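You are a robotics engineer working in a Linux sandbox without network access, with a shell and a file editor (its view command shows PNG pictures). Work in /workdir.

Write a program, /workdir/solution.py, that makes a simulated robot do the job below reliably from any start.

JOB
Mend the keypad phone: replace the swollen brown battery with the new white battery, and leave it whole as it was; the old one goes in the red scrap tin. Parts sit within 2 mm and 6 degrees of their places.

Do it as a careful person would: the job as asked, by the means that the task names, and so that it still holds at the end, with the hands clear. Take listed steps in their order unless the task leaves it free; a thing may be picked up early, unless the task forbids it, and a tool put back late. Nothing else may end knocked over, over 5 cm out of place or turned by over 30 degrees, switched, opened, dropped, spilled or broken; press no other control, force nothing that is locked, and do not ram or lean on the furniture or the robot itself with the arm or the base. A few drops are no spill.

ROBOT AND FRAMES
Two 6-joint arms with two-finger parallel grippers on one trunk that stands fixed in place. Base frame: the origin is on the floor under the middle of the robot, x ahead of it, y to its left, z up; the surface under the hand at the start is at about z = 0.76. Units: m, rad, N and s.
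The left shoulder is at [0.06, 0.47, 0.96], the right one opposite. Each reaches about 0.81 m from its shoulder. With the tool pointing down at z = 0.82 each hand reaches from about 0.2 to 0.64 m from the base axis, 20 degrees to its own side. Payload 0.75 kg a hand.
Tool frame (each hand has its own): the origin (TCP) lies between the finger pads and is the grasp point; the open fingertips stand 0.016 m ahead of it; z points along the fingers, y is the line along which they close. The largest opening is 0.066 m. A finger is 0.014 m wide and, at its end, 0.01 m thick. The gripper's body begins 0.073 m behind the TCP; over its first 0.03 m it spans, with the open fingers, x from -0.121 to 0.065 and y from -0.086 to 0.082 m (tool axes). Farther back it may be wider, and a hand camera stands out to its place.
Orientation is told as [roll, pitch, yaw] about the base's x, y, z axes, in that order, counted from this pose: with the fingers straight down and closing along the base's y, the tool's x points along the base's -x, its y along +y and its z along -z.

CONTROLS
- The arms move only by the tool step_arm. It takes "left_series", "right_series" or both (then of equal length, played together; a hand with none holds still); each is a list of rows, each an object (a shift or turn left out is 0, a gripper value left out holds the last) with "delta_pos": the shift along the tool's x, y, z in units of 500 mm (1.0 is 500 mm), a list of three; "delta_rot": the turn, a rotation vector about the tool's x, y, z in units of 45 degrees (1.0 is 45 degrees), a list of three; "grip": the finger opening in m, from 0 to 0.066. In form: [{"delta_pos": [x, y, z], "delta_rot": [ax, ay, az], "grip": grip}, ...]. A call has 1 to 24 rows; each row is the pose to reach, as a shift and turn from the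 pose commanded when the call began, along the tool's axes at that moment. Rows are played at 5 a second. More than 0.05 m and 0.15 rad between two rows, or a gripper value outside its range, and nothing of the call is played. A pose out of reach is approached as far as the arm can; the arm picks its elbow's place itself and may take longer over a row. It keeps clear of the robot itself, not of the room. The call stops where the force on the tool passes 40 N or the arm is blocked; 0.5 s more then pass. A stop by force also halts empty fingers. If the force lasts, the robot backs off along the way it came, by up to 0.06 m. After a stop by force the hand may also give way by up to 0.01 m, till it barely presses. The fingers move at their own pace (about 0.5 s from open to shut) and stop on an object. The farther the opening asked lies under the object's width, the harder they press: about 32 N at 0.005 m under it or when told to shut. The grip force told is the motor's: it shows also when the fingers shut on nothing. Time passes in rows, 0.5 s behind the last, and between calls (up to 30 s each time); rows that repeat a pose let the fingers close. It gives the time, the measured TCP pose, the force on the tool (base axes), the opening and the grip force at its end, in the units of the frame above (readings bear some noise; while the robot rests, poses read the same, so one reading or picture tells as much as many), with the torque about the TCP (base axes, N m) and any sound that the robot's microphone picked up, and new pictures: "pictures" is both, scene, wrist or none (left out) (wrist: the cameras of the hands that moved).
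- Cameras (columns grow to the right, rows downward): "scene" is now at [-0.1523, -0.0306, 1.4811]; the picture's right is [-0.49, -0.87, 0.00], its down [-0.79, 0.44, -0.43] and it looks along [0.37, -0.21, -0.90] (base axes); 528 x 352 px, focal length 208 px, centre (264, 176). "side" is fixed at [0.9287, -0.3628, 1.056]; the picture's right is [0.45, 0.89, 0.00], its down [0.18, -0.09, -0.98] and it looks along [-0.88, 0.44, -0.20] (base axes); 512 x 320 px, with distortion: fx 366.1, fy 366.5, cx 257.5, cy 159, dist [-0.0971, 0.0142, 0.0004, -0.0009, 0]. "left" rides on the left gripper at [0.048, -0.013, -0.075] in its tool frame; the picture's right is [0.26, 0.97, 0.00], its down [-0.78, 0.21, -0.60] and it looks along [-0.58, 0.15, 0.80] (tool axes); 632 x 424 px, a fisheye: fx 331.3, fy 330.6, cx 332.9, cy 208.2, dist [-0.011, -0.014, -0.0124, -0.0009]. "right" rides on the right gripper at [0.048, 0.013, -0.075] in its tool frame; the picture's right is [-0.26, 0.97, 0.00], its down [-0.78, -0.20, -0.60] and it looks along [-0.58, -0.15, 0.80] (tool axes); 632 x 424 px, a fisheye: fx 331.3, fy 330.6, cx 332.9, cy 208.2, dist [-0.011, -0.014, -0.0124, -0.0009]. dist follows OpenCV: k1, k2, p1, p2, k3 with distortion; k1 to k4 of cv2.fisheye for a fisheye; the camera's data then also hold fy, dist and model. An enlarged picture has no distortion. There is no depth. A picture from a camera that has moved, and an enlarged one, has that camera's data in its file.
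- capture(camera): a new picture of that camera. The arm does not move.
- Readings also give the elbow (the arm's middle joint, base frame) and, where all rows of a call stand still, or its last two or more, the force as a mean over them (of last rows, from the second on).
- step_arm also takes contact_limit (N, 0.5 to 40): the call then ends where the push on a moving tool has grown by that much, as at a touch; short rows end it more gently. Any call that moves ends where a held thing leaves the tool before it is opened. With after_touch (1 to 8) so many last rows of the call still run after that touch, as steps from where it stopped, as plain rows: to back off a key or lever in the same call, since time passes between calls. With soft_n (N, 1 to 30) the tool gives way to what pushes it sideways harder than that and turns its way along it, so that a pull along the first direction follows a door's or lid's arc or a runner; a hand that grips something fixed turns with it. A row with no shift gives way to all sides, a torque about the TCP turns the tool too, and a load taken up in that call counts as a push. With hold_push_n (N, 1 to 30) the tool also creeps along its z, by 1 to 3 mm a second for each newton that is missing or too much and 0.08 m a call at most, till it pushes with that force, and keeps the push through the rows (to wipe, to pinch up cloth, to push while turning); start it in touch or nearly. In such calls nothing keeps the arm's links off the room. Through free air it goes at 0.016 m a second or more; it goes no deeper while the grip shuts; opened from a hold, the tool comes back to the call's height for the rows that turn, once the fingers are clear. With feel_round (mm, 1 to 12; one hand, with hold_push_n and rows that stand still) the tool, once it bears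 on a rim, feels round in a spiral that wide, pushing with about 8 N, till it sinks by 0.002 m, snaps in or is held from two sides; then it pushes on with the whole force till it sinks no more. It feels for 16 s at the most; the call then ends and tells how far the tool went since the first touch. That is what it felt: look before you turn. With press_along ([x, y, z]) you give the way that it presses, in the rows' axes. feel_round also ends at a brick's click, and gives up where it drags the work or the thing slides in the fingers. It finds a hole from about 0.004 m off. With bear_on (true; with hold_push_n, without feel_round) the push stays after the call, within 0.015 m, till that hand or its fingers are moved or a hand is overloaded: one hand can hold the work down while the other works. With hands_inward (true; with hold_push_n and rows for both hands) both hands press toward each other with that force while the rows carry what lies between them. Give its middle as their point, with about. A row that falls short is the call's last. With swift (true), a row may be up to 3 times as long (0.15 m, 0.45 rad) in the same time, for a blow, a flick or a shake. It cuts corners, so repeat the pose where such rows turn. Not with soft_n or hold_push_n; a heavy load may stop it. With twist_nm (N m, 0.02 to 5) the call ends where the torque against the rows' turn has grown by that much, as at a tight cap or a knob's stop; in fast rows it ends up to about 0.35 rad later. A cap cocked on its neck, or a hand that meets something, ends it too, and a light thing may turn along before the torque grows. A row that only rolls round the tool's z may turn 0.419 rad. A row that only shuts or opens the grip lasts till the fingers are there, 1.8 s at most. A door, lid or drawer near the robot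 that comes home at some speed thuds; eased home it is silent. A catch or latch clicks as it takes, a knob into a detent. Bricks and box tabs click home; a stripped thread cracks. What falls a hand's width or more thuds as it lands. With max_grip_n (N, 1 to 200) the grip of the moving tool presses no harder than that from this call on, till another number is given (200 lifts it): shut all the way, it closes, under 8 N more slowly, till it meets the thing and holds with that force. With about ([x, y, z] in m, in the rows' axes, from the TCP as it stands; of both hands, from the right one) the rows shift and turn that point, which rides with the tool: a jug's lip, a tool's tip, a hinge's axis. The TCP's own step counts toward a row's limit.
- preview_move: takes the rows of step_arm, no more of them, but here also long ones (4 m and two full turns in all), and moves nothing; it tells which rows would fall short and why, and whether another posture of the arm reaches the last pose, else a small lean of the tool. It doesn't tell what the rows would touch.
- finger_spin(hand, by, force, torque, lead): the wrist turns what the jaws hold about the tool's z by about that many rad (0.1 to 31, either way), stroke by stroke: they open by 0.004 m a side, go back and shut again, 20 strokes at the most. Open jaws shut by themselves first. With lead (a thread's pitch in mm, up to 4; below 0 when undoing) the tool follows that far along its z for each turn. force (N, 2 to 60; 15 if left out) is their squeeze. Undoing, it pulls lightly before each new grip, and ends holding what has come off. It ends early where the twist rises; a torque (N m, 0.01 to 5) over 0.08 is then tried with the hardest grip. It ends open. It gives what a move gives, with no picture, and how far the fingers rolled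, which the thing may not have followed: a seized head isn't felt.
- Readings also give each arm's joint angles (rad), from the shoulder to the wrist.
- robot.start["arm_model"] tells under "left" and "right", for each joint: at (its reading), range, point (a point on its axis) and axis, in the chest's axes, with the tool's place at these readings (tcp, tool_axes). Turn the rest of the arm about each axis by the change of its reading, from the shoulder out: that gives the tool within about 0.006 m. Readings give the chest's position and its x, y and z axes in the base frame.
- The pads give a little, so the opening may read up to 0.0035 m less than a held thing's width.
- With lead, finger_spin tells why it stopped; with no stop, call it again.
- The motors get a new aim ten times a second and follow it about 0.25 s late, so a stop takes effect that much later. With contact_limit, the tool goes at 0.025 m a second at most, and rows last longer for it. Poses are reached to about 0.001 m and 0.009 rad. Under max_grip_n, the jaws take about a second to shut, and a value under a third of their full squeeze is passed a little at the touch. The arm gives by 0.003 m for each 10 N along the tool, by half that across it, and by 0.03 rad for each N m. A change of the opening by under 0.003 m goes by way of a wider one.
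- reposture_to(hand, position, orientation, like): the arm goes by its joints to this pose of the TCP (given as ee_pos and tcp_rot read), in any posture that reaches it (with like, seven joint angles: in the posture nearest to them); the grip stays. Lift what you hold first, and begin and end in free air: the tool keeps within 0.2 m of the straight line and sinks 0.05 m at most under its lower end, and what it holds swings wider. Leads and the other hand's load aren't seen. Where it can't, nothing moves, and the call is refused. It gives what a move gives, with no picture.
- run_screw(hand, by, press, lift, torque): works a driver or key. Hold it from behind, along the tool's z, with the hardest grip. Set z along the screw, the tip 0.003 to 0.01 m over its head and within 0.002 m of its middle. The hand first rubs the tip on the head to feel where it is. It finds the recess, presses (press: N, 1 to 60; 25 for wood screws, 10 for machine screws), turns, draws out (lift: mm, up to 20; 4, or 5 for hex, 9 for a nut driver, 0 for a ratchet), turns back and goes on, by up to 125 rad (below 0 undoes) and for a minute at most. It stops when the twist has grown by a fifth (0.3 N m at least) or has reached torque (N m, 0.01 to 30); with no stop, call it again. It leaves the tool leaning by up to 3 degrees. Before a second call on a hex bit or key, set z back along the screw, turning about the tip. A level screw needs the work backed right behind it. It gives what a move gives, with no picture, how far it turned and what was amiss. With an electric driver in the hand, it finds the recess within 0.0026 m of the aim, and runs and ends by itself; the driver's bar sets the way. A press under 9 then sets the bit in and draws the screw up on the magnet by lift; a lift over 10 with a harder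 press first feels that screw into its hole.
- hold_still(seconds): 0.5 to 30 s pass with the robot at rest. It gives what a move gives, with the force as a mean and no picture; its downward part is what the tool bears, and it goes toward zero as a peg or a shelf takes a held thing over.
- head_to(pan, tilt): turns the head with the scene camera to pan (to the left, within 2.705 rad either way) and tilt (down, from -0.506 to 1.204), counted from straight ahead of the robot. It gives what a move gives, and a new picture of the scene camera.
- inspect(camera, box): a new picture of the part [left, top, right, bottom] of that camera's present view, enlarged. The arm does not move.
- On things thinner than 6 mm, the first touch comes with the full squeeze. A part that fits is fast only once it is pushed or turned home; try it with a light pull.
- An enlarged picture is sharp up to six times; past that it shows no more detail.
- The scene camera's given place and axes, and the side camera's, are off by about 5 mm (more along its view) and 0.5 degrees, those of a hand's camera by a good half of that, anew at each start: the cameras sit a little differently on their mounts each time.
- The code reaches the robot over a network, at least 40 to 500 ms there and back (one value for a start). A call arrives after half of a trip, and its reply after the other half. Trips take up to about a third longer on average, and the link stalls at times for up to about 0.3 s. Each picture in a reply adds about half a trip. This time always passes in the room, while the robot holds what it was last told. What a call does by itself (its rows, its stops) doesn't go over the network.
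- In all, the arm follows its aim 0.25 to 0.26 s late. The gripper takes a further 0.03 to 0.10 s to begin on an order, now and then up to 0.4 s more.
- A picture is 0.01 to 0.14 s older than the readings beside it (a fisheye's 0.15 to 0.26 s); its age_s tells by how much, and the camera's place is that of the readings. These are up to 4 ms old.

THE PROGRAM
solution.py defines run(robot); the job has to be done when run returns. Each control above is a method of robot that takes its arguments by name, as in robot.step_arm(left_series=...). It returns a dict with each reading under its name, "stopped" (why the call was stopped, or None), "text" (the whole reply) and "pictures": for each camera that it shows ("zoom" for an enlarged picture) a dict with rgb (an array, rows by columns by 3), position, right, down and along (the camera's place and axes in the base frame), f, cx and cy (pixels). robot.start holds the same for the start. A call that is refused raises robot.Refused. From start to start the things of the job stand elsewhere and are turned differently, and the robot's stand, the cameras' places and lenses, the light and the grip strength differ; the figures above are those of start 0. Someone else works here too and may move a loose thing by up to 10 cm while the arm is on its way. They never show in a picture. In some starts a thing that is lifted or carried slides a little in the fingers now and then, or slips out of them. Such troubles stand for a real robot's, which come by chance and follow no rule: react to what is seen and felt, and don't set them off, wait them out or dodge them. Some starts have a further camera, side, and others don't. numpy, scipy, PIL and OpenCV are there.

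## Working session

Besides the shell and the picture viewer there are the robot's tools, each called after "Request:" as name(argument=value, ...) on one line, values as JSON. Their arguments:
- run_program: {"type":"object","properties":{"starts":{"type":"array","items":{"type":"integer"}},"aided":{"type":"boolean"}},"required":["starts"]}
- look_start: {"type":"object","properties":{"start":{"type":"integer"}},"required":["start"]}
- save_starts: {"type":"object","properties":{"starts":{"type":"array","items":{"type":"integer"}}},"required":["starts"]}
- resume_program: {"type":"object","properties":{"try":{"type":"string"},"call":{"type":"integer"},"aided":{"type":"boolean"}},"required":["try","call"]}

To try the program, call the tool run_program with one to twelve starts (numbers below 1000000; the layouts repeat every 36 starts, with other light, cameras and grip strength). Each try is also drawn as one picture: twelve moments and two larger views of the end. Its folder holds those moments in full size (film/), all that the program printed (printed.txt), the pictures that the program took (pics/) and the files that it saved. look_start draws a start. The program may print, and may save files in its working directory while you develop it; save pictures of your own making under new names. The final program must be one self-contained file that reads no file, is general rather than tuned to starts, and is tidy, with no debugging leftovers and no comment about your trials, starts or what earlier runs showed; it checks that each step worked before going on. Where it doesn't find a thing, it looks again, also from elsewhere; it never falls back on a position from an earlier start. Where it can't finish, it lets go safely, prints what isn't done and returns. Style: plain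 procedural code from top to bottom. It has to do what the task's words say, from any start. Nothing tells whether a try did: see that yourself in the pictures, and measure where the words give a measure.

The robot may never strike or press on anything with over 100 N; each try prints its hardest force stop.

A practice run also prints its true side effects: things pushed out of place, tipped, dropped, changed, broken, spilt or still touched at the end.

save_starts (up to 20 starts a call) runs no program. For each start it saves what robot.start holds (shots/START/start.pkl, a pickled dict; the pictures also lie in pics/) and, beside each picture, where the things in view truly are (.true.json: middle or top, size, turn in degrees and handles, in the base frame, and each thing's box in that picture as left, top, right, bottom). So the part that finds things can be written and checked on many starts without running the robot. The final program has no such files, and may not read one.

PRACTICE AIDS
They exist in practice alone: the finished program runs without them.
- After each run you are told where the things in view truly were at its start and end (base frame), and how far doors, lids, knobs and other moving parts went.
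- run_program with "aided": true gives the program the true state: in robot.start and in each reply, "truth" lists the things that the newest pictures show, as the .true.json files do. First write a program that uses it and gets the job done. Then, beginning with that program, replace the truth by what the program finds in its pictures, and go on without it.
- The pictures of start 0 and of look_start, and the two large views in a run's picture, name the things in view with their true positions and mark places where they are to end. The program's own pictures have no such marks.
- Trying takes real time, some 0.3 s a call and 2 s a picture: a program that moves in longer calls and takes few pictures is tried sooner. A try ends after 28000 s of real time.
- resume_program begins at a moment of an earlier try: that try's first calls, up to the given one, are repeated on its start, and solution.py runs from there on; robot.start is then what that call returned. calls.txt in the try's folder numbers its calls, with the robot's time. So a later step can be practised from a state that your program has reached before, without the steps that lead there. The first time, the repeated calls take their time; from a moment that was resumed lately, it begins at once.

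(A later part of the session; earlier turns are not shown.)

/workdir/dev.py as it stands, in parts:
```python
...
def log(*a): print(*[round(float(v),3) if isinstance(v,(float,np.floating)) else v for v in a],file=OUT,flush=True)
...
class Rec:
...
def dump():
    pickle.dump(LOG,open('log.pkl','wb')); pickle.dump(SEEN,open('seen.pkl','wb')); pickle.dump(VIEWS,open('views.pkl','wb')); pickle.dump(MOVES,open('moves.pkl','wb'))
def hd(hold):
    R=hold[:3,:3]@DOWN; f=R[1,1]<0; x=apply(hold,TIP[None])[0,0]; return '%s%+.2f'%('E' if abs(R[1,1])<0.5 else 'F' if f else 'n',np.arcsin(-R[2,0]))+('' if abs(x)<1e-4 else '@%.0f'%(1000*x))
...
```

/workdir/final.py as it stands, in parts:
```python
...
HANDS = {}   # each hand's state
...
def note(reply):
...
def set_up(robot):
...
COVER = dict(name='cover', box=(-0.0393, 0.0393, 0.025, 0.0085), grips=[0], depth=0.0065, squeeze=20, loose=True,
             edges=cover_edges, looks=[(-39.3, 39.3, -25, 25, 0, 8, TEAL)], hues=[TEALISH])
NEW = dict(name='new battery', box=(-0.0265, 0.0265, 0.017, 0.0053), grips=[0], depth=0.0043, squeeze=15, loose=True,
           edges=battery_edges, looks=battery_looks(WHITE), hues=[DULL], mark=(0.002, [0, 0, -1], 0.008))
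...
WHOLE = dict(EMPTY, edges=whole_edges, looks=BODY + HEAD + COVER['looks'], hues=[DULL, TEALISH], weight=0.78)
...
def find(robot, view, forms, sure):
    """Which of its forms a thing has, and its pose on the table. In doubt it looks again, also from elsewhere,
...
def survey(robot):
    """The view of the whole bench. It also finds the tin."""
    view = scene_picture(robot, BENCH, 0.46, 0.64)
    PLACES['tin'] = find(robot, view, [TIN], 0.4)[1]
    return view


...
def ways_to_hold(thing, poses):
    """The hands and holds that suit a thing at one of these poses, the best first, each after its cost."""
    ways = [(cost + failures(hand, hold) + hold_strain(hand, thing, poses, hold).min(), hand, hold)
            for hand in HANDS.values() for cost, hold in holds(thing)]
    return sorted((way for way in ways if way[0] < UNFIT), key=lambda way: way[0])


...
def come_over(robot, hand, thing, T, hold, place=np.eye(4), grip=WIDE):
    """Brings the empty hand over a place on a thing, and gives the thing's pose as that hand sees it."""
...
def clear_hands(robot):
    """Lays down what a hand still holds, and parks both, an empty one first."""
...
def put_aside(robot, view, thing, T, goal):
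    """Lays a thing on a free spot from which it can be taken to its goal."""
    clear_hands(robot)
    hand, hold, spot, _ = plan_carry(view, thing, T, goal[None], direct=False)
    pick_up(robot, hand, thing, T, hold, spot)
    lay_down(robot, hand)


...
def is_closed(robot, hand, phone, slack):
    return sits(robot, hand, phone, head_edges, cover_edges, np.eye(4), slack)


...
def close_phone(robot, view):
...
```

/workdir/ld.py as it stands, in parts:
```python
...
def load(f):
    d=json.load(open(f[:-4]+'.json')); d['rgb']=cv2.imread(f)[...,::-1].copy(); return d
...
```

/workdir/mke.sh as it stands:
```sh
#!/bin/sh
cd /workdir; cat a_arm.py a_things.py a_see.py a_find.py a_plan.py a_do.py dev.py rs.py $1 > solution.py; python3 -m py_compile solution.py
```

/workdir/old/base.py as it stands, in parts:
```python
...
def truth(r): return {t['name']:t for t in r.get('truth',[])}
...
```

View /workdir/pics/m.png

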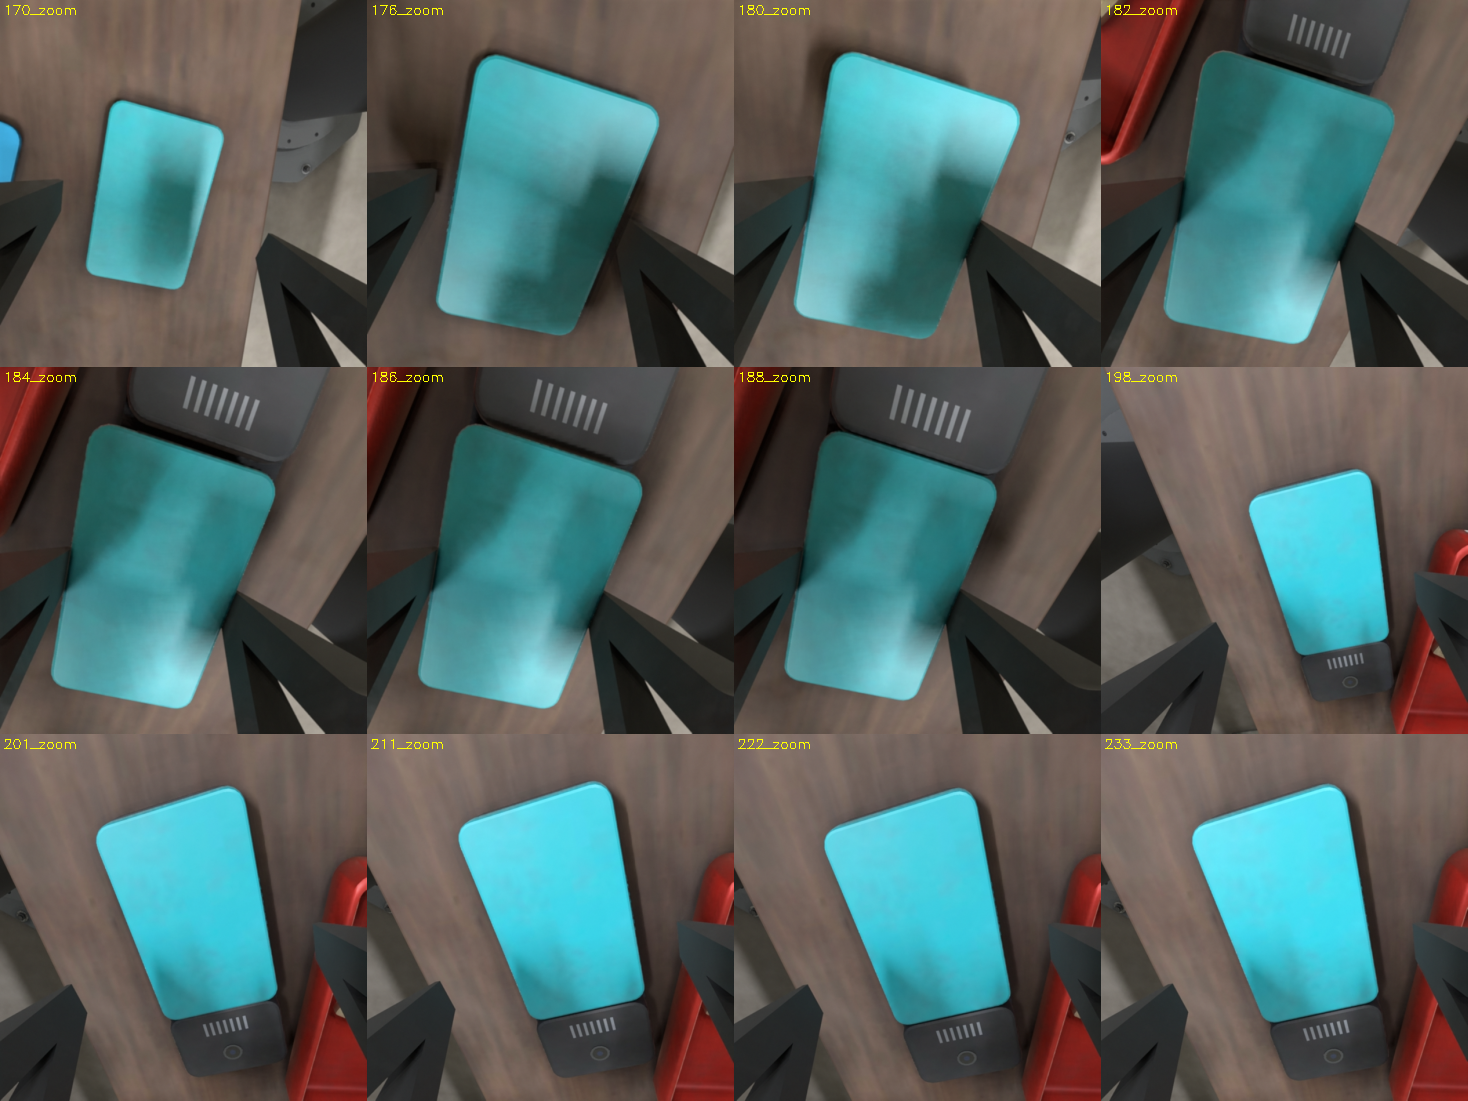

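Request:
save_starts(starts=[337])

```text
shots/337: start.pkl, pics/000_scene.true.json, pics/000_right.true.json, pics/000_left.true.json, pics/000_side.true.json
```

```bash
cd /workdir; grep -h -E "snap|pop" runs/057_start9*/out.txt | cut -c1-200 | head -12; echo; for d in runs/05[0-7]_start*; do if [ -f $d/out.txt ]; then echo "$d $(grep -E 'snap|pop|   press|   seated|sits' $d/out.txt | tail -7 | sed -E 's/.*(snap|pop).*/\1/; s/   press ([0-9]+).*/P\1/; s/   seated.*/seat/; s/   sits.*/s/' | tr '\n' ' ')"; fi; done | tail -50
```

```text
   call 50 step_arm heard: pop
   call 227 step_arm heard: snap
   call 56 step_arm heard: pop
   call 263 step_arm heard: snap
   call 29 step_arm heard: pop
   call 340 step_arm heard: snap
   call 51 step_arm heard: pop
   call 338 step_arm heard: snap
   call 50 step_arm heard: pop
   call 268 step_arm heard: snap
   call 56 step_arm heard: pop
   call 401 step_arm heard: snap

runs/050_start88 
runs/051_start87 
runs/052_start91 
runs/053_start77 
runs/054_start88 
runs/055_start87 
runs/056_start77 
runs/057_start200 seat s P10 s s P10 s 
runs/057_start201 seat s P10 s s P10 s 
runs/057_start202 seat s snap seat s P10 s 
runs/057_start203 seat s P10 s s P10 s 
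runs/057_start92 seat s P10 s s P10 s 
runs/057_start93 seat s P10 s s P10 s 
runs/057_start94 seat s seat s snap P10 s 
runs/057_start95 s snap P10 s s P10 s 
runs/057_start96 seat s P10 s s P10 s 
runs/057_start97 s snap P10 s s P10 s 
runs/057_start98 seat s P10 s s P10 s 
runs/057_start99 seat s P10 s s P10 s 
```

```bash
cd /workdir; cat > e37.py <<'EOF'

# practice only: goes on from a moment of a try of the final build
def resumed(robot,start):
    rec=Rec(robot); rec.start=pickle.load(open('/workdir/shots/%d/start.pkl'%start,'rb')); set_up(rec)
    note(robot.start)
    for h in HANDS.values(): h['aim']=h['pose']
    log(robot.start.get('text'))
    return rec
def run(robot):
    rec=resumed(robot,337)
    try:
        clear_hands(rec)
        for k in range(2):
            view=survey(rec)
            log('RESULT',close_phone(rec,view))
            for t in rec.truth.values():
                if 'cover' in t['name'] or 'keypad' in t['name'] or 'new white' in t['name']: log(t)
            clear_hands(rec)
    finally: dump()
EOF
./mke.sh e37.py; for d in runs/04[0-9]_start* runs/05[0-7]_start*; do if [ -f $d/out.txt ]; then echo "$(grep -E 'heard: snap|heard: pop|   press|   seated' $d/out.txt | sed -E 's/.*heard: (snap|pop).*/\1/; s/   press ([0-9]+).*/P\1/; s/   seated.*/seat/' | tr '\n' ' ' | sed -E 's/.*pop //; s/^(seat )+/seat /')"; fi; done | sort | uniq -c | sort -rn
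```

```text
     24 seat snap seat P10 P10 
     19 
     12 seat snap P10 P10 
      8 seat snap seat P10 
      6 seat snap P10 
      2 snap P10 
      1 seat 
      1    pressed [-6.02  1.25  0.34 -0.1   8.63 -0.28] [3.7, -4.3, 14.4]    pressed [   2.15    0.8    -0.38    0.43    0.51 -179.87] [1.4, -0.4, 10.0] 
```

Request:
resume_program(try="059_start337", call=162, aided=true)

```text
start 337: the program crashed; ended at 429 s after 0 calls; force stops 0; side effects: none; picture: runs/061_start337/film.png
truly, at the start (base frame, m): black keypad phone middle [0.504, 0.058, 0.768], turned -91.0 degrees; new white battery middle [0.353, 0.076, 0.763], turned -113.0 degrees; teal battery cover middle [0.485, 0.059, 0.772], turned -91.0 degrees; tin top [0.439, -0.074, 0.764], turned 166.0 degrees; red scrap tin middle [0.439, -0.074, 0.774], turned 166.0 degrees; battery rest middle [0.456, 0.161, 0.766], turned -110.0 degrees; charging board middle [0.65, 0.09, 0.763], turned -86.0 degrees
truly, at the end (base frame, m): black keypad phone middle [0.36, -0.035, 0.768], turned -177.0 degrees; new white battery middle [0.358, -0.015, 0.77], turned -176.0 degrees; teal battery cover middle [0.358, -0.017, 0.772], turned -176.0 degrees; swollen brown battery middle [0.443, -0.072, 0.767], turned -127.0 degrees; tin top [0.444, -0.074, 0.764], turned 166.0 degrees; red scrap tin middle [0.444, -0.074, 0.774], turned 166.0 degrees; battery rest middle [0.456, 0.161, 0.766], turned -110.0 degrees; charging board middle [0.65, 0.09, 0.763], turned -86.0 degrees; cordless soldering iron middle [0.792, -0.115, 0.786], turned 0.0 degrees; soldering iron rest middle [0.774, -0.115, 0.774], turned 0.0 degrees; wireless power bank middle [0.795, -0.02, 0.769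], turned -90.0 degrees
truly, parts that move: charger lid turns from 0 (shut) to 105 (open) degrees: -0 at the start, -0 to -0 on the way, -0 at the end; hot plate dial turns from -50 (shut) to 50 (open) degrees: -50 at the start, -50 to -50 on the way, -50 at the end; hot plate power button slides from 0 (shut) to 2 (open) mm: -0 at the start, -0 to -0 on the way, -0 at the end
Traceback (most recent call last):
  File "solution.py", line 1554, in run
    rec=resumed(robot,337)
  File "solution.py", line 1548, in resumed
    rec=Rec(robot); rec.start=pickle.load(open('/workdir/shots/%d/start.pkl'%start,'rb')); set_up(rec)
                                                                                           ~~~~~~^^^^^
  File "solution.py", line 172, in set_up
    limits=np.array(robot.start['arm_model'][name]['range'])[TURNING],
                    ~~~~~~~~~~~^^^^^^^^^^^^^
KeyError: 'arm_model'
```

```bash
cd /workdir; python3 - <<'EOF'
import pickle
s=pickle.load(open('shots/337/start.pkl','rb')); print(list(s.keys()))
EOF
python3 - <<'EOF'
import re
p='/workdir/e37.py'; s=open(p).read()
s=s.replace("; set_up(rec)\n","\n    rec.start['arm_model']=pickle.load(open('/workdir/runs/057_start92/log.pkl','rb'))[0][2]['arm_model']; set_up(rec)\n",1)
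open(p,'w').write(s)
EOF
./mke.sh e37.py
```

```text
['stopped', 'text', 'clock', 'left_ee_pos', 'left_tcp_rot', 'left_contact_force', 'left_ft_torque', 'left_opening', 'left_gripper_force', 'left_joint angles', 'left_elbow', 'right_ee_pos', 'right_tcp_rot', 'right_contact_force', 'right_ft_torque', 'right_opening', 'right_gripper_force', 'right_joint angles', 'right_elbow', 'chest position', 'chest axes', 'head pan, tilt', 'pictures']
```

Request:
resume_program(try="059_start337", call=162, aided=true)

```text
start 337: the program ran to its end; ended at 645 s after 89 calls; force stops 0; side effects: none; picture: runs/062_start337/film.png
truly, at the start (base frame, m): black keypad phone middle [0.504, 0.058, 0.768], turned -91.0 degrees; new white battery middle [0.353, 0.076, 0.763], turned -113.0 degrees; teal battery cover middle [0.485, 0.059, 0.772], turned -91.0 degrees; tin top [0.439, -0.074, 0.764], turned 166.0 degrees; red scrap tin middle [0.439, -0.074, 0.774], turned 166.0 degrees; battery rest middle [0.456, 0.161, 0.766], turned -110.0 degrees; charging board middle [0.65, 0.09, 0.763], turned -86.0 degrees
truly, at the end (base frame, m): black keypad phone middle [0.358, -0.038, 0.768], turned -177.0 degrees; teal battery cover middle [0.357, -0.019, 0.772], turned -176.0 degrees; swollen brown battery middle [0.443, -0.072, 0.767], turned -127.0 degrees; tin top [0.444, -0.074, 0.764], turned 166.0 degrees; battery rest middle [0.456, 0.161, 0.766], turned -110.0 degrees; red scrap tin middle [0.444, -0.074, 0.774], turned 166.0 degrees; red opened phone middle [0.635, 0.42, 0.764], turned -90.0 degrees
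truly, parts that move: power bank button slides from 0 (shut) to 2 (open) mm: -0 at the start, -0 to -0 on the way, -0 at the end
```

```bash
cd /workdir; grep -v -E "spy|truth" runs/062_start337/out.txt | cut -c1-330 | grep -v -E "^(left_|right_|chest|head)" | head -130
```

```text
clock: 429.3
left joints allow a turn about the tool's z of: [5.585, -0.349]
eye left [ 1.9   0.08  1.66 -0.09 -0.01  0.21] 1.0
eye right [-0.13 -2.97 -0.58  0.02 -0.01 -0.05] 0.702
eye right [-0.31 -0.49  1.03  0.09 -0.01 -0.13] 0.821
   seen 0 call 12 COVER 0.984 d [  -0.49   -0.4    -1.71   -0.92    0.9  -179.08]
   seen 1 call 14 head_edges 0.991 d [ 0.2   1.13 -0.89  0.02 -0.47 -0.33]
   seen 2 call 14 COVER 0.984 d [-0.81  0.17  1.49  0.09  0.31  0.25]
   sits [-0.81  0.17  1.49  0.09  0.31  0.25] 0.991 0.984
   seen 3 call 17 WHOLE 0.986 d [-1.    1.43  0.56  0.01 -0.13 -0.06]
   close right (0.04, 0.026) [ 0.01 -1.75  1.44  0.19 -0.07 -0.05]
   seen 4 call 19 WHOLE 0.985 d [ 0.27 -0.28 -0.1   0.02 -0.11  0.02]
   close right 0.013 [ 1.03 -0.42  2.41 -0.03  0.17 -0.07]
   press 10 [ 0.98  1.62 -0.5   0.11 -0.01 -0.1 ] [0.5, 0.6, 15.1]
   seen 5 call 24 head_edges 0.972 d [ 1.51  0.15 -1.2   0.1  -0.29 -0.29]
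   seen 6 call 24 COVER 0.984 d [-0.77  0.21  1.37  0.11  0.29  0.2 ]
   sits [-0.77  0.21  1.37  0.11  0.29  0.2 ] 0.972 0.984
   seen 7 call 27 WHOLE 0.971 d [ 0.29  0.62  0.35  0.   -0.08 -0.09]
   close right (0.04, 0.026) [ 0.3  -0.85 -1.66 -0.02 -0.04  0.03]
   seen 8 call 29 WHOLE 0.969 d [ 0.23  0.21 -0.04  0.01 -0.06  0.02]
   close right 0.013 [ 0.19 -0.45 -1.18 -0.11  0.07  0.01]
   press 17 [ 0.27  0.52 -0.82  0.14  0.1   0.04] [5.4, 6.4, 21.7]
   seen 9 call 34 head_edges 0.887 d [ 2.05 -1.83 -1.18  0.12 -0.1  -0.19]
   seen 10 call 34 COVER 0.984 d [-0.7   0.19  1.32  0.05  0.31  0.22]
   sits [-0.7   0.19  1.32  0.05  0.31  0.22] 0.887 0.984
   seen 11 call 37 WHOLE 0.971 d [ 0.96 -1.52 -0.29  0.02 -0.05  0.09]
   close right (0.04, 0.026) [2.56 0.77 0.38 0.04 0.03 0.03]
   seen 12 call 39 WHOLE 0.985 d [ 0.    0.75  0.55  0.03  0.01 -0.06]
   close right 0.013 [ 0.38 -1.45  0.31 -0.06 -0.07  0.04]
   press 24 [ 0.15 -0.12 -1.68  0.14  0.04  0.05] [6.0, 9.4, 36.1]
   seen 13 call 44 head_edges 0.972 d [ 1.28 -1.34 -1.67  0.02 -0.1  -0.33]
   seen 14 call 44 COVER 0.984 d [-0.73  0.19  1.36  0.09  0.31  0.23]
   sits [-0.73  0.19  1.36  0.09  0.31  0.23] 0.972 0.984
RESULT False
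{'name': 'black keypad phone', 'centre': [0.358, -0.037, 0.768], 'size': [0.05, 0.116, 0.016], 'yaw': -177.0, 'tilt': 0, 'foot_top_z': [0.76, 0.776]}
{'name': 'teal battery cover', 'centre': [0.357, -0.018, 0.772], 'size': [0.05, 0.079, 0.008], 'yaw': -176.0, 'tilt': 0, 'foot_top_z': [0.768, 0.776]}
eye right [-0.    0.15 -0.18 -0.   -0.01 -0.01] 0.702
eye right [-0.12 -0.04  0.18  0.03 -0.01 -0.04] 0.845
   seen 15 call 53 COVER 0.992 d [ 0.09  0.53 -1.12 -0.68 -0.61 -0.09]
   seen 16 call 55 head_edges 0.991 d [ 0.46  1.13 -0.87  0.12 -0.39 -0.34]
   seen 17 call 55 COVER 0.992 d [-0.8   0.15  1.43  0.25  0.3   0.26]
   sits [-0.8   0.15  1.43  0.25  0.3   0.26] 0.991 0.992
   seen 18 call 58 WHOLE 0.986 d [-0.43  1.26 -0.17  0.04 -0.12 -0.09]
   close right (0.04, 0.026) [-2.22 -1.47 -1.54  0.01  0.18  0.13]
   seen 19 call 60 WHOLE 0.968 d [-0.18 -0.16  0.57  0.   -0.08  0.02]
   close right 0.013 [ 0.38  0.84  0.14  0.15 -0.04  0.17]
   press 10 [ 0.42 -0.44 -0.76 -0.18 -0.19  0.17] [-3.4, -5.5, 14.5]
   seen 20 call 65 head_edges 0.962 d [ 0.66  0.09 -2.29  0.19 -0.17 -0.25]
   seen 21 call 65 COVER 0.984 d [-0.78  0.12  1.41  0.26  0.32  0.31]
   sits [-0.78  0.12  1.41  0.26  0.32  0.31] 0.962 0.984
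   seen 22 call 68 WHOLE 0.986 d [ 0.32 -0.04 -0.11  0.04 -0.06  0.03]
   close right (0.04, 0.026) [-0.32 -0.71 -1.   -0.13  0.1   0.24]
   seen 23 call 70 WHOLE 0.969 d [-0.38  0.25 -0.2   0.03 -0.05  0.01]
   close right 0.013 [-0.03 -0.3  -0.62 -0.04  0.09  0.23]
   press 17 [ 0.23  0.49 -1.01  0.09  0.04  0.28] [5.3, 9.1, 25.4]
   seen 24 call 75 head_edges 1.0 d [ 1.71 -0.2  -1.56  0.09 -0.19 -0.29]
   seen 25 call 75 COVER 0.984 d [-0.77  0.13  1.49  0.13  0.38  0.29]
   sits [-0.77  0.13  1.49  0.13  0.38  0.29] 1.0 0.984
   seen 26 call 78 WHOLE 0.971 d [ 0.53  0.21  0.51 -0.   -0.04  0.07]
   close right (0.04, 0.026) [ 0.34  1.06  0.88  0.33 -0.13  0.11]
   seen 27 call 80 WHOLE 0.969 d [-0.04  0.23 -0.3   0.04 -0.03  0.02]
   close right 0.013 [-0.3  -0.32  0.02 -0.18  0.14  0.13]
   press 24 [ 0.78 -0.43 -1.54  0.07  0.03  0.05] [4.9, 7.7, 31.8]
   seen 28 call 85 head_edges 0.991 d [ 1.55 -1.19 -1.52  0.07 -0.12 -0.31]
   seen 29 call 85 COVER 0.984 d [-0.83  0.14  1.57  0.17  0.39  0.3 ]
   sits [-0.83  0.14  1.57  0.17  0.39  0.3 ] 0.991 0.984
RESULT False
{'name': 'black keypad phone', 'centre': [0.358, -0.038, 0.768], 'size': [0.05, 0.116, 0.016], 'yaw': -177.0, 'tilt': 0, 'foot_top_z': [0.76, 0.776]}
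{'name': 'teal battery cover', 'centre': [0.357, -0.019, 0.772], 'size': [0.05, 0.079, 0.008], 'yaw': -176.0, 'tilt': 0, 'foot_top_z': [0.768, 0.776]}
eye right [ 0.21  0.11 -0.47  0.   -0.01 -0.03] 0.738
```

```bash
cd /workdir; python3 - <<'EOF'
import glob,re,numpy as np
np.set_printoptions(suppress=True,precision=2,linewidth=200)
rows=[];seat=[]
for f in sorted(glob.glob('runs/0[45]*_start*/out.txt')):
    L=open(f).read().split('\n'); snap=False; last=None
    for i,l in enumerate(L):
        if 'heard: snap' in l: snap=True
        if 'heard: pop' in l: snap=False
        if l.startswith('   sits') and snap and 'COVER' in L[i-1]:
            v=[float(x) for x in re.findall(r'-?\d+\.?\d*',l)]
            rows.append(v)
rows=np.array(rows); print(len(rows)); print(rows.mean(0)); print(rows.std(0)); print(np.percentile(rows,[0,2,10,50,90,98,100],axis=0))
print(np.sort(np.linalg.norm(rows[:,:3],axis=1))[-15:])
EOF
cat > e38.py <<'EOF'
def run(robot):
    print(robot.start['text'][-300:], robot.start.get('heard'))
EOF
./mke.sh e38.py
```

```text
129
[ 0.01  0.03  0.11 -0.04  0.03 -0.01  0.98  0.98]
[0.33 0.09 0.36 0.16 0.29 0.19 0.03 0.02]
[[-0.79 -0.23 -0.86 -0.43 -0.46 -0.53  0.78  0.88]
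 [-0.7  -0.16 -0.62 -0.36 -0.32 -0.43  0.87  0.93]
 [-0.45 -0.09 -0.31 -0.26 -0.24 -0.26  0.97  0.96]
 [ 0.    0.04  0.13 -0.04 -0.05  0.    0.99  0.99]
 [ 0.45  0.15  0.55  0.17  0.44  0.24  1.    1.  ]
 [ 0.69  0.21  0.83  0.26  0.89  0.33  1.    1.  ]
 [ 0.83  0.23  1.01  0.44  0.98  0.46  1.    1.  ]]
[0.78 0.79 0.79 0.8  0.8  0.81 0.98 0.98 1.01 1.03 1.1  1.14 1.15 1.22 1.23]
```

Request:
resume_program(try="059_start337", call=160)

```text
start 337: the program ran to its end; ended at 427 s after 0 calls; force stops 0; side effects: kp cover is still touched; picture: runs/063_start337/film.png
truly, at the start (base frame, m): black keypad phone middle [0.504, 0.058, 0.768], turned -91.0 degrees; new white battery middle [0.353, 0.076, 0.763], turned -113.0 degrees; teal battery cover middle [0.485, 0.059, 0.772], turned -91.0 degrees; tin top [0.439, -0.074, 0.764], turned 166.0 degrees; red scrap tin middle [0.439, -0.074, 0.774], turned 166.0 degrees; battery rest middle [0.456, 0.161, 0.766], turned -110.0 degrees; charging board middle [0.65, 0.09, 0.763], turned -86.0 degrees
truly, at the end (base frame, m): black keypad phone middle [0.359, -0.035, 0.768], turned -177.0 degrees; new white battery middle [0.358, -0.015, 0.77], turned -176.0 degrees; teal battery cover middle [0.358, -0.017, 0.772], turned -176.0 degrees; swollen brown battery middle [0.443, -0.072, 0.767], turned -127.0 degrees; tin top [0.444, -0.074, 0.764], turned 166.0 degrees; red scrap tin middle [0.444, -0.074, 0.774], turned 166.0 degrees; battery rest middle [0.456, 0.161, 0.766], turned -110.0 degrees; charging board middle [0.65, 0.09, 0.763], turned -86.0 degrees; cordless soldering iron middle [0.792, -0.115, 0.786], turned 0.0 degrees; soldering iron rest middle [0.774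, -0.115, 0.774], turned 0.0 degrees; wireless power bank middle [0.795, -0.02, 0.769], turned -90.0 degrees
truly, parts that move: charger lid turns from 0 (shut) to 105 (open) degrees: -0 at the start, -0 to -0 on the way, -0 at the end; hot plate dial turns from -50 (shut) to 50 (open) degrees: -50 at the start, -50 to -50 on the way, -50 at the end; hot plate power button slides from 0 (shut) to 2 (open) mm: -0 at the start, -0 to -0 on the way, -0 at the end
: [0.429, -0.269, 0.0, 2.128, 0.0, 1.293, 0.431]
right_elbow: [0.039, -0.4768, 1.2639]
left joints allow a turn about the tool's z of: [5.585, -0.349]
chest position: [0.0005, -0.0005, 0.9597]
chest axes: [[1.0, 0.0, 0.0], [0.0, 1.0, 0.0], [0.0, 0.0, 1.0]]
head pan, tilt: [-0.002, 0.949]
heard: snap snap
```

```bash
cd /workdir; for f in runs/0[3-5]*_start*/out.txt; do grep "truth teal" $f | tail -1 | sed -E 's/.*, (0\.[0-9]+)\].*/\1/'; done | sort | uniq -c; tail -45 runs/059_start337/calls.txt | tr '\n' ';'; cat > e38.py <<'EOF'
def run(robot):
    print(robot.start['text'][-60:], robot.start.get('heard'))
    r=robot.head_to(pan=0,tilt=0.95)
    r=robot.inspect(camera='scene',box=[200,80,330,180])
    for t in r['truth']:
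        if 'teal' in t['name'] or 'keypad' in t['name'] or 'white' in t['name']: print(t)
EOF
./mke.sh e38.py
```

```text
     21 0.764
      1 0.77
      6 0.771
     93 0.772
      7 0.773
      1 0.774
      1 0.778
1050 2379.6 s step_arm;1051 2381.4 s step_arm;1052 2381.7 s inspect;1053 2383.5 s step_arm;1054 2388.5 s step_arm;1055 2389.5 s reposture_to;1056 2390.8 s head_to;1057 2391.3 s inspect;1058 2406.8 s step_arm;1059 2407.1 s inspect;1060 2410.1 s step_arm;1061 2410.3 s inspect;1062 2414.4 s step_arm;1063 2416.8 s step_arm;1064 2417.1 s inspect;1065 2419.3 s step_arm;1066 2419.6 s inspect;1067 2422.0 s step_arm;1068 2423.6 s step_arm;1069 2426.2 s step_arm;1070 2428.1 s step_arm;1071 2428.4 s inspect;1072 2430.2 s step_arm;1073 2435.2 s step_arm;1074 2436.2 s reposture_to;1075 2442.6 s step_arm;1076 2442.9 s inspect;1077 2446.0 s step_arm;1078 2446.3 s inspect;1079 2448.6 s step_arm;1080 2448.9 s inspect;1081 2451.2 s step_arm;1082 2451.5 s inspect;1083 2454.6 s step_arm;1084 2454.9 s inspect;1085 2456.9 s step_arm;1086 2459.7 s step_arm;1087 2460.0 s inspect;1088 2466.8 s step_arm;1089 2470.8 s step_arm;1090 2472.4 s step_arm;1091 2474.0 s step_arm;1092 2476.4 s step_arm;1093 2479.8 s step_arm;1094 2480.8 s reposture_to;
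```

Request:
resume_program(try="059_start337", call=1094, aided=true)

```text
start 337: the program ran to its end; ended at 2478 s after 2 calls; force stops 0; side effects: none; picture: runs/064_start337/film.png
truly, at the start (base frame, m): black keypad phone middle [0.504, 0.058, 0.768], turned -91.0 degrees; new white battery middle [0.353, 0.076, 0.763], turned -113.0 degrees; teal battery cover middle [0.485, 0.059, 0.772], turned -91.0 degrees; tin top [0.439, -0.074, 0.764], turned 166.0 degrees; red scrap tin middle [0.439, -0.074, 0.774], turned 166.0 degrees; battery rest middle [0.456, 0.161, 0.766], turned -110.0 degrees; charging board middle [0.65, 0.09, 0.763], turned -86.0 degrees
truly, at the end (base frame, m): black keypad phone middle [0.505, 0.059, 0.768], turned -89.0 degrees; teal battery cover middle [0.487, 0.058, 0.772], turned -88.0 degrees; swollen brown battery middle [0.445, -0.076, 0.767], turned -127.0 degrees; tin top [0.446, -0.077, 0.764], turned 165.0 degrees; battery rest middle [0.456, 0.161, 0.766], turned -110.0 degrees; red scrap tin middle [0.446, -0.077, 0.774], turned 165.0 degrees; red opened phone middle [0.635, 0.42, 0.764], turned -90.0 degrees
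truly, parts that move: charger lid turns from 0 (shut) to 105 (open) degrees: -0 at the start, -0 to -0 on the way, -0 at the end; hot plate dial turns from -50 (shut) to 50 (open) degrees: -50 at the start, -50 to -50 on the way, -50 at the end
 1.0, 0.0], [0.0, 0.0, 1.0]]
head pan, tilt: [-0.002, 0.949] None
{'name': 'black keypad phone', 'centre': [0.505, 0.059, 0.768], 'size': [0.05, 0.116, 0.016], 'yaw': -89.0, 'tilt': 0, 'foot_top_z': [0.76, 0.776]}
{'name': 'teal battery cover', 'centre': [0.487, 0.058, 0.772], 'size': [0.05, 0.079, 0.008], 'yaw': -88.0, 'tilt': 0, 'foot_top_z': [0.768, 0.776]}
```

```bash
cd /workdir; cat runs/0[2-5]*_start*/out.txt | grep -o "heard: .*" | sort | uniq -c; python3 - <<'EOF'
import glob,re,numpy as np,pickle
np.set_printoptions(suppress=True,precision=2,linewidth=200)
rows=[]
for f in sorted(glob.glob('runs/0[45]*_start*/out.txt')):
    L=open(f).read().split('\n'); snap=False
    for i,l in enumerate(L):
        if 'heard: snap' in l: snap=True
        if 'heard: pop' in l: snap=False
        if l.startswith('   sits'):
            v=[float(x) for x in re.findall(r'-?\d+\.?\d*',l)]
            if 'face' in L[i-1]:
                rows.append(v)
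                if np.linalg.norm(v[:3])>1.1 or np.linalg.norm(v[3:6])>1.5 or v[6]<0.7 or v[7]<0.8: print('batt',f[5:17],np.array(v))
            elif not snap: print('cover unsnapped',f[5:17],np.array(v))
rows=np.array(rows); print(len(rows)); print(np.percentile(rows,[0,2,10,50,90,98,100],axis=0))
EOF
for f in runs/0[3-5]*_start*/out.txt; do if grep "truth teal" $f | tail -1 | grep -q "0.773\]"; then echo $f $(grep -c "heard: snap" $f) $(grep "   sits" $f | tail -1); fi; done
```

```text
    139 heard: pop
      1 heard: pop | stops so far: 1, the hardest at 47 N
    116 heard: snap
      1 heard: snap | stops so far: 1, the hardest at 42 N
      1 heard: snap | stops so far: 1, the hardest at 47 N
      1 heard: snap | stops so far: 2, the hardest at 45 N
      1 heard: snap | stops so far: 3, the hardest at 40 N
cover unsnapped 041_start38/ [ 0.48 -0.29  0.18  0.34 -0.29 -0.02  0.95  1.  ]
cover unsnapped 041_start39/ [ 0.7  -0.07 -0.21 -0.08 -0.67 -0.29  0.94  1.  ]
cover unsnapped 041_start39/ [-0.2   0.28  0.87 -0.12 -0.08 -0.22  0.97  0.92]
cover unsnapped 041_start41/ [ 0.42  0.27  0.07  0.24 -0.45  0.1   0.99  1.  ]
cover unsnapped 041_start43/ [ 0.79  0.18 -0.23  0.34 -0.82  0.03  0.89  1.  ]
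cover unsnapped 041_start43/ [ 0.06  0.21  1.23 -0.17  0.09  0.05  0.99  0.99]
cover unsnapped 041_start44/ [ 0.41  0.38 -0.13 -0.45 -0.26  0.3   1.    1.  ]
cover unsnapped 041_start45/ [-0.33 -0.42  0.48  0.77  0.   -0.09  1.    1.  ]
cover unsnapped 041_start46/ [-0.29 -0.32 -0.17  0.12 -0.51 -0.08  0.99  1.  ]
cover unsnapped 041_start46/ [ 0.08 -0.23  0.89 -0.16 -0.13  0.01  0.98  0.99]
cover unsnapped 041_start48/ [ 0.32 -1.24  0.12  0.56  0.45  0.48  0.09  0.89]
cover unsnapped 041_start48/ [-2.84 -1.   -2.05  0.65 -0.12  0.57  0.    0.89]
cover unsnapped 041_start48/ [-3.18 -0.9  -1.56  0.39  0.25  0.3   0.    0.87]
cover unsnapped 041_start48/ [-0.06 -0.28  0.99  0.66 -0.57  0.48  0.07  0.86]
cover unsnapped 041_start48/ [ 5.11  2.21 -6.44  1.2   0.92 -0.83  0.14  0.86]
cover unsnapped 041_start48/ [-4.2  -0.75 -2.95  0.53 -0.24  0.5   0.05  0.91]
cover unsnapped 041_start48/ [ 1.8   2.56  0.87 -0.11 -0.38 -1.16  0.12  0.41]
cover unsnapped 041_start48/ [-3.92 -0.95 -3.08  0.87 -0.09  0.68  0.04  0.92]
cover unsnapped 041_start48/ [ 2.61  0.14  1.12 -0.08 -0.74 -1.08  0.16  0.41]
cover unsnapped 041_start48/ [-3.   -1.01 -2.09  1.47  0.05  0.62  0.    0.89]
cover unsnapped 041_start48/ [ 2.56  1.12  1.09 -0.42 -0.62 -1.18  0.16  0.38]
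cover unsnapped 041_start48/ [-3.19 -0.61 -1.26  1.07  0.38  0.66  0.    0.87]
cover unsnapped 041_start51/ [ 0.6   0.56 -0.52  0.12 -0.76 -0.13  0.86  1.  ]
cover unsnapped 041_start51/ [ 0.25 -0.02  1.04 -0.26  0.17 -0.06  1.    0.99]
cover unsnapped 041_start52/ [-0.3  -0.04  0.61 -0.02  0.14  0.05  0.98  1.  ]
cover unsnapped 041_start52/ [ 0.35  0.06 -0.82 -0.23  0.31 -0.12  0.81  0.9 ]
cover unsnapped 041_start52/ [ 0.64  0.28 -0.4   0.18 -1.16  0.08  0.83  1.  ]
cover unsnapped 041_start53/ [ 0.6  -0.2  -0.26 -0.1  -0.51 -0.01  0.92  1.  ]
cover unsnapped 041_start53/ [-0.74  3.8   2.32 -0.96 -0.51  0.35  0.62  0.94]
cover unsnapped 041_start53/ [-0.61 -0.17  1.95  0.29 -0.31  0.3   0.97  0.97]
cover unsnapped 041_start55/ [ 0.48  0.26 -0.13 -0.45 -1.13 -0.1   0.95  1.  ]
cover unsnapped 041_start55/ [-2.04  0.41  4.61 -0.13 -0.44  0.25  0.81  0.98]
cover unsnapped 041_start55/ [ 0.04 -0.1   1.23 -0.18  0.34  0.07  1.    1.  ]
cover unsnapped 045_start52/ [-0.35 -0.03  0.41  0.05  0.08 -0.17  0.97  1.  ]
cover unsnapped 046_start54/ [-0.11 -0.    0.79 -0.14 -0.21  0.34  0.98  0.98]
cover unsnapped 046_start59/ [-0.68  0.33  1.68 -0.1   0.02  0.03  0.99  0.98]
cover unsnapped 046_start60/ [ 0.54  0.14  0.13  0.22  0.19 -0.26  0.96  0.98]
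cover unsnapped 046_start61/ [ 0.07  0.02  0.73 -0.32 -0.01 -0.11  1.    0.99]
cover unsnapped 046_start65/ [ 0.25  0.11 -0.13  0.35  0.44 -0.09  0.93  0.96]
cover unsnapped 046_start65/ [-0.33  0.04 -0.46 -0.19 -0.45  0.    0.78  0.97]
batt 047_start65/ [ 1.18 -1.79  0.99  1.17 -0.01  0.1   0.24  0.24]
cover unsnapped 048_start69/ [-0.27  0.17  0.23 -0.1   0.03 -0.23  0.96  0.97]
cover unsnapped 048_start73/ [1.45 1.   3.33 1.5  1.28 0.82 0.13 0.93]
batt 048_start74/ [ 0.02 -3.28 -1.42 -0.82 -0.73 -1.09  0.68  0.31]
batt 048_start75/ [ 1.41 -3.09  1.08  0.48 -0.75  0.16  0.7   0.34]
batt 048_start76/ [ 0.98 -3.5  -0.19  0.55 -0.37 -0.9   0.13  0.23]
cover unsnapped 048_start76/ [-0.71 -0.28  1.27  0.3  -0.35  0.27  0.97  0.96]
cover unsnapped 048_start79/ [2.23 2.97 0.09 1.61 0.71 0.85 0.07 0.91]
cover unsnapped 048_start79/ [-0.87 -0.18  0.42  0.38 -1.04 -0.04  0.76  0.97]
cover unsnapped 048_start80/ [ 0.13  0.15 -0.18 -0.24 -0.2  -0.16  1.    0.99]
batt 049_start50/ [ 0.07 -1.96  2.56  2.25 -1.5  -3.16  0.08  0.34]
cover unsnapped 049_start50/ [-0.01  0.06 -0.06 -0.05 -0.09 -0.26  1.    0.99]
cover unsnapped 049_start83/ [ 0.24  0.01 -1.11 -0.21  0.24  0.07  0.56  0.9 ]
cover unsnapped 049_start83/ [ 0.5  -0.01 -0.83  0.29 -0.59  0.01  0.98  1.  ]
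cover unsnapped 049_start83/ [ 0.33 -0.13  0.28  0.39 -0.65 -0.04  0.98  0.97]
cover unsnapped 049_start85/ [-0.72  0.22  1.57 -0.74  0.21  0.14  0.93  0.98]
cover unsnapped 049_start86/ [-0.13 -0.    1.05 -0.16 -0.07 -0.04  0.98  0.98]
cover unsnapped 057_start200 [-2.2   2.49 -1.38 -0.3  -0.34 -0.04  0.11  0.96]
cover unsnapped 057_start94/ [ 0.15  0.26  1.2  -0.12 -0.01  0.04  1.    0.98]
batt 057_start95/ [ 1.92  1.3   2.11 -0.39 -1.97 -0.93  0.81  0.57]
cover unsnapped 057_start95/ [-0.61  0.11  1.71  0.02 -0.25  0.07  0.98  0.9 ]
cover unsnapped 057_start97/ [ 0.17  0.31  0.66 -0.28  0.03 -0.06  1.    0.97]
cover unsnapped 057_start99/ [-0.97  0.01 -0.31  0.44 -1.17  0.11  0.78  1.  ]
cover unsnapped 057_start99/ [-0.67  0.05 -0.41  0.14 -1.13  0.04  0.78  1.  ]
48
[[-0.46 -3.5  -1.42 -0.82 -1.97 -3.16  0.08  0.23]
 [-0.44 -3.29 -0.7  -0.43 -1.53 -1.21  0.13  0.24]
 [-0.29 -0.92 -0.39 -0.24 -1.04 -0.49  0.78  0.5 ]
 [ 0.17 -0.17 -0.12  0.17 -0.62  0.    0.95  1.  ]
 [ 0.64  0.43  0.35  0.5  -0.3   0.15  1.    1.  ]
 [ 1.44  0.58  2.14  1.23 -0.01  0.24  1.    1.  ]
 [ 1.92  1.3   2.56  2.25  0.03  0.31  1.    1.  ]]
runs/033_start12/out.txt 1 sits [0.31 0.13 0.5 0.06 0.85 0.06] 0.981 0.968
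runs/034_start2/out.txt 1 sits [-0.08 -0.15 -0.65 0.4 -1.03 -0.12] 1.0 0.984
runs/034_start3/out.txt 1 sits [-0.13 -0.04 -0.71 0.32 -1.46 0.14] 0.989 1.0
runs/035_start8/out.txt 2 sits [ 0.26 -0. -0.24 0.19 -0.07 0.1 ] 0.991 1.0
runs/036_start22/out.txt 1 sits [ 0.93 -0.12 -0.67 -0.26 0.58 0.1 ] 1.0 0.935
runs/036_start28/out.txt 2 sits [-0.22 -0.1 0.56 0.13 0.12 0.19] 0.991 0.976
runs/037_start14/out.txt 1 sits [-0.28 0.28 -0.01 -0.28 -0.28 -0.45] 0.991 0.895
```

```bash
cd /workdir; for r in 057_start95 057_start94 057_start97 049_start85 049_start86 046_start59 048_start76; do echo == $r; grep -E "truth teal|   sits|heard|   press|seated" runs/$r/out.txt | tail -6 | cut -c1-110; done; grep -n head_to runs/059_start337/calls.txt | head -8
```

```text
== 057_start95
   sits [-0.72  0.01  0.83  0.44 -0.05  0.22] 0.972 1.0
      truth teal battery cover [0.414, -0.105, 0.772] 7.0 0
   sits [-0.1   0.03  0.01  0.02 -0.26 -0.04] 0.981 1.0
   press 10 [  6.47   0.5    2.55   0.28 -17.16   0.26] [1.0, 0.3, 13.4]
   sits [-0.22  0.07  0.31 -0.05 -0.07 -0.04] 0.981 1.0
      truth teal battery cover [0.414, -0.105, 0.772] 7.0 0
== 057_start94
      truth teal battery cover [0.362, -0.041, 0.773] -11.0 0
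   sits [ 0.15  0.26  1.2  -0.12 -0.01  0.04] 1.0 0.984
   call 340 step_arm heard: snap
   press 10 [ 5.41 -0.16 -0.35 -0.02 -8.42  0.16] [-0.1, -1.8, 12.3]
   sits [-0.02 -0.02  0.08 -0.03 -0.2   0.08] 1.0 1.0
      truth teal battery cover [0.36, -0.043, 0.772] -11.0 0
== 057_start97
   sits [ 0.39  0.04 -0.31 -0.11 -0.01 -0.04] 1.0 0.974
      truth teal battery cover [0.438, 0.013, 0.772] -42.0 0
   sits [-0.05  0.01  0.09  0.   -0.02 -0.04] 0.953 0.957
   press 10 [  8.85   0.53   1.68  -0.03 -17.61  -0.21] [6.8, -9.3, 16.4]
   sits [-0.15  0.04  0.32 -0.02  0.1  -0.08] 0.972 0.974
      truth teal battery cover [0.437, 0.013, 0.772] -42.0 0
== 049_start85
   sits [-0.53  0.23  0.83 -0.37  0.07  0.19] 0.981 0.976
      truth teal battery cover [0.489, 0.054, 0.772] 1.0 0
   sits [-0.05 -0.23  0.    0.08 -0.2   0.23] 0.991 0.991
   press 10 [  5.24   1.     1.21   0.03 -16.99   0.36] [-0.7, 2.0, 13.6]
   sits [-0.12 -0.18  0.24  0.07 -0.05  0.15] 0.972 0.984
      truth teal battery cover [0.488, 0.055, 0.772] 1.0 0
== 049_start86
      truth teal battery cover [0.487, -0.049, 0.773] -41.0 0
   sits [-0.13 -0.    1.05 -0.16 -0.07 -0.04] 0.981 0.982
   call 305 step_arm heard: snap
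   press 10 [  4.95   1.21   2.21  -0.04 -34.06  -0.16] [-5.6, 6.5, 15.0]
   sits [-0.47  0.1   0.27 -0.22 -0.11 -0.27] 0.991 0.974
      truth teal battery cover [0.486, -0.048, 0.772] -41.0 0
== 046_start59
   sits [-0.45  0.2   0.6  -0.06 -0.06 -0.07] 0.991 1.0
      truth teal battery cover [0.417, -0.107, 0.772] 6.0 0
   sits [-0.15  0.05  0.17  0.03 -0.14 -0.02] 0.991 0.992
   press 10 [  6.41  -0.9    1.81  -0.12 -17.27  -0.14] [2.4, 3.0, 17.1]
   sits [-0.3   0.11  0.46 -0.09  0.02 -0.07] 0.991 1.0
      truth teal battery cover [0.417, -0.107, 0.772] 6.0 0
== 048_start76
   sits [-0.57  0.03  0.57  0.34 -0.31  0.18] 0.981 0.976
      truth teal battery cover [0.401, -0.039, 0.772] 6.0 0
   sits [-0.02  0.01 -0.01 -0.02 -0.23  0.02] 0.981 0.992
   press 10 [ 5.41 -0.74 -0.39 -0.05 -8.47  0.25] [3.3, 4.1, 14.6]
   sits [-0.13 -0.01  0.3  -0.   -0.03  0.08] 0.981 0.992
      truth teal battery cover [0.401, -0.039, 0.772] 6.0 0
7:7 20.3 s head_to
29:29 84.2 s head_to
69:69 181.3 s head_to
71:71 195.8 s head_to
96:96 259.4 s head_to
98:98 271.1 s head_to
128:128 341.9 s head_to
139:139 372.5 s head_to
```

```bash
cd /workdir; python3 - <<'EOF'
p='/workdir/e37.py'; s=open(p).read()
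s=s[:s.index('def run(robot):')]+'''def run(robot):
    rec=resumed(robot,337)
    try:
        clear_hands(rec)
        view=survey(rec)
        form,phone=find(rec,view,[WHOLE],0.55)
        for name in ('right','left'):
            for flip in (0,1):
                ways=[w for w in ways_to_hold(NEW,phone) if w[1]['name']==name and (w[2][0,0]>0)==flip]
                if not ways: continue
                _,hand,hold=ways[0]
                log('TRY',name,hd(hold))
                found=come_over(rec,hand,COVER,phone,hold)
                is_closed(rec,hand,found,0.003)
                clear_hands(rec)
        if robot.start['clock']>300:
            try: put_aside(rec,view,COVER,phone,phone)
            except Setback as e: log('SETBACK',e)
            clear_hands(rec); survey(rec)
    finally: dump()
'''
open(p,'w').write(s)
EOF
./mke.sh e37.py
```

```text
(no output)
```

Request:
resume_program(try="059_start337", call=28, aided=true)

```text
start 337: the program ran to its end; ended at 208 s after 41 calls; force stops 0; side effects: none; picture: runs/065_start337/film.png
truly, at the start (base frame, m): black keypad phone middle [0.504, 0.058, 0.768], turned -91.0 degrees; new white battery middle [0.353, 0.076, 0.763], turned -113.0 degrees; teal battery cover middle [0.485, 0.059, 0.772], turned -91.0 degrees; tin top [0.439, -0.074, 0.764], turned 166.0 degrees; red scrap tin middle [0.439, -0.074, 0.774], turned 166.0 degrees; battery rest middle [0.456, 0.161, 0.766], turned -110.0 degrees; charging board middle [0.65, 0.09, 0.763], turned -86.0 degrees
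truly, at the end (base frame, m): black keypad phone middle [0.353, -0.035, 0.768], turned -177.0 degrees; new white battery middle [0.353, 0.076, 0.763], turned -113.0 degrees; teal battery cover middle [0.352, -0.016, 0.772], turned -177.0 degrees; tin top [0.443, -0.075, 0.764], turned 166.0 degrees; battery rest middle [0.456, 0.161, 0.766], turned -110.0 degrees; red scrap tin middle [0.443, -0.075, 0.774], turned 166.0 degrees; red opened phone middle [0.635, 0.42, 0.764], turned -90.0 degrees
truly, parts that move: charger lid turns from 0 (shut) to 105 (open) degrees: -0 at the start, -0 to -0 on the way, -0 at the end; hot plate dial turns from -50 (shut) to 50 (open) degrees: -50 at the start, -50 to -50 on the way, -50 at the end; hot plate power button slides from 0 (shut) to 2 (open) mm: -0 at the start, -0 to -0 on the way, -0 at the end; power bank button slides from 0 (shut) to 2 (open) mm: -0 at the start, -0 to -0 on the way, -0 at the end
```

Request:
resume_program(try="059_start337", call=162, aided=true)

```text
start 337: the program ran to its end; ended at 580 s after 61 calls; force stops 0; side effects: none; picture: runs/066_start337/film.png
truly, at the start (base frame, m): black keypad phone middle [0.504, 0.058, 0.768], turned -91.0 degrees; new white battery middle [0.353, 0.076, 0.763], turned -113.0 degrees; teal battery cover middle [0.485, 0.059, 0.772], turned -91.0 degrees; tin top [0.439, -0.074, 0.764], turned 166.0 degrees; red scrap tin middle [0.439, -0.074, 0.774], turned 166.0 degrees; battery rest middle [0.456, 0.161, 0.766], turned -110.0 degrees; charging board middle [0.65, 0.09, 0.763], turned -86.0 degrees
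truly, at the end (base frame, m): black keypad phone middle [0.363, -0.038, 0.768], turned -177.0 degrees; teal battery cover middle [0.362, -0.019, 0.772], turned -177.0 degrees; swollen brown battery middle [0.443, -0.072, 0.767], turned -127.0 degrees; tin top [0.444, -0.074, 0.764], turned 166.0 degrees; battery rest middle [0.456, 0.161, 0.766], turned -110.0 degrees; red scrap tin middle [0.444, -0.074, 0.774], turned 166.0 degrees; red opened phone middle [0.635, 0.42, 0.764], turned -90.0 degrees
truly, parts that move: power bank button slides from 0 (shut) to 2 (open) mm: -0 at the start, -0 to -0 on the way, -0 at the end
```

```bash
cd /workdir; for d in $(ls -d runs/06[5-9]*); do echo == $d; grep -E "TRY|sits|heard|SETB|truth teal|truth black" $d/out.txt | cut -c1-150; done
```

```text
== runs/065_start337
      truth black keypad phone [0.353, -0.035, 0.768] -87.0 0
      truth teal battery cover [0.352, -0.016, 0.772] -87.0 0
TRY right n-0.00
   sits [-0.86  0.12  1.47  0.03  0.26  0.21] 1.0 0.992
TRY right F-0.00
   sits [-2.01 -0.22  1.52  0.24 -1.65 -0.21] 0.981 0.863
TRY left n-0.15
   sits [-0.58 -0.06  0.78 -0.06  0.05  0.09] 1.0 1.0
TRY left F+0.15
   sits [-1.51 -0.01  0.68  0.89 -2.3   0.32] 0.802 0.927
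== runs/066_start337
      truth black keypad phone [0.36, -0.035, 0.768] -87.0 0
      truth teal battery cover [0.358, -0.017, 0.772] -86.0 0
TRY right n-0.00
   sits [-0.64  0.16  1.12 -0.1   0.16  0.22] 0.934 0.992
TRY right F-0.00
   sits [-1.96 -0.08  0.94  0.56 -2.31 -0.36] 0.972 0.935
TRY left n-0.15
   sits [-0.42  0.13  0.59 -0.09 -0.02  0.01] 0.991 1.0
TRY left F+0.15
   sits [-1.49 -0.04  0.45  0.72 -2.39  0.33] 0.811 0.831
SETBACK the phone hangs on its cover
      truth black keypad phone [0.363, -0.038, 0.768] -87.0 0
      truth teal battery cover [0.362, -0.019, 0.772] -87.0 0
```

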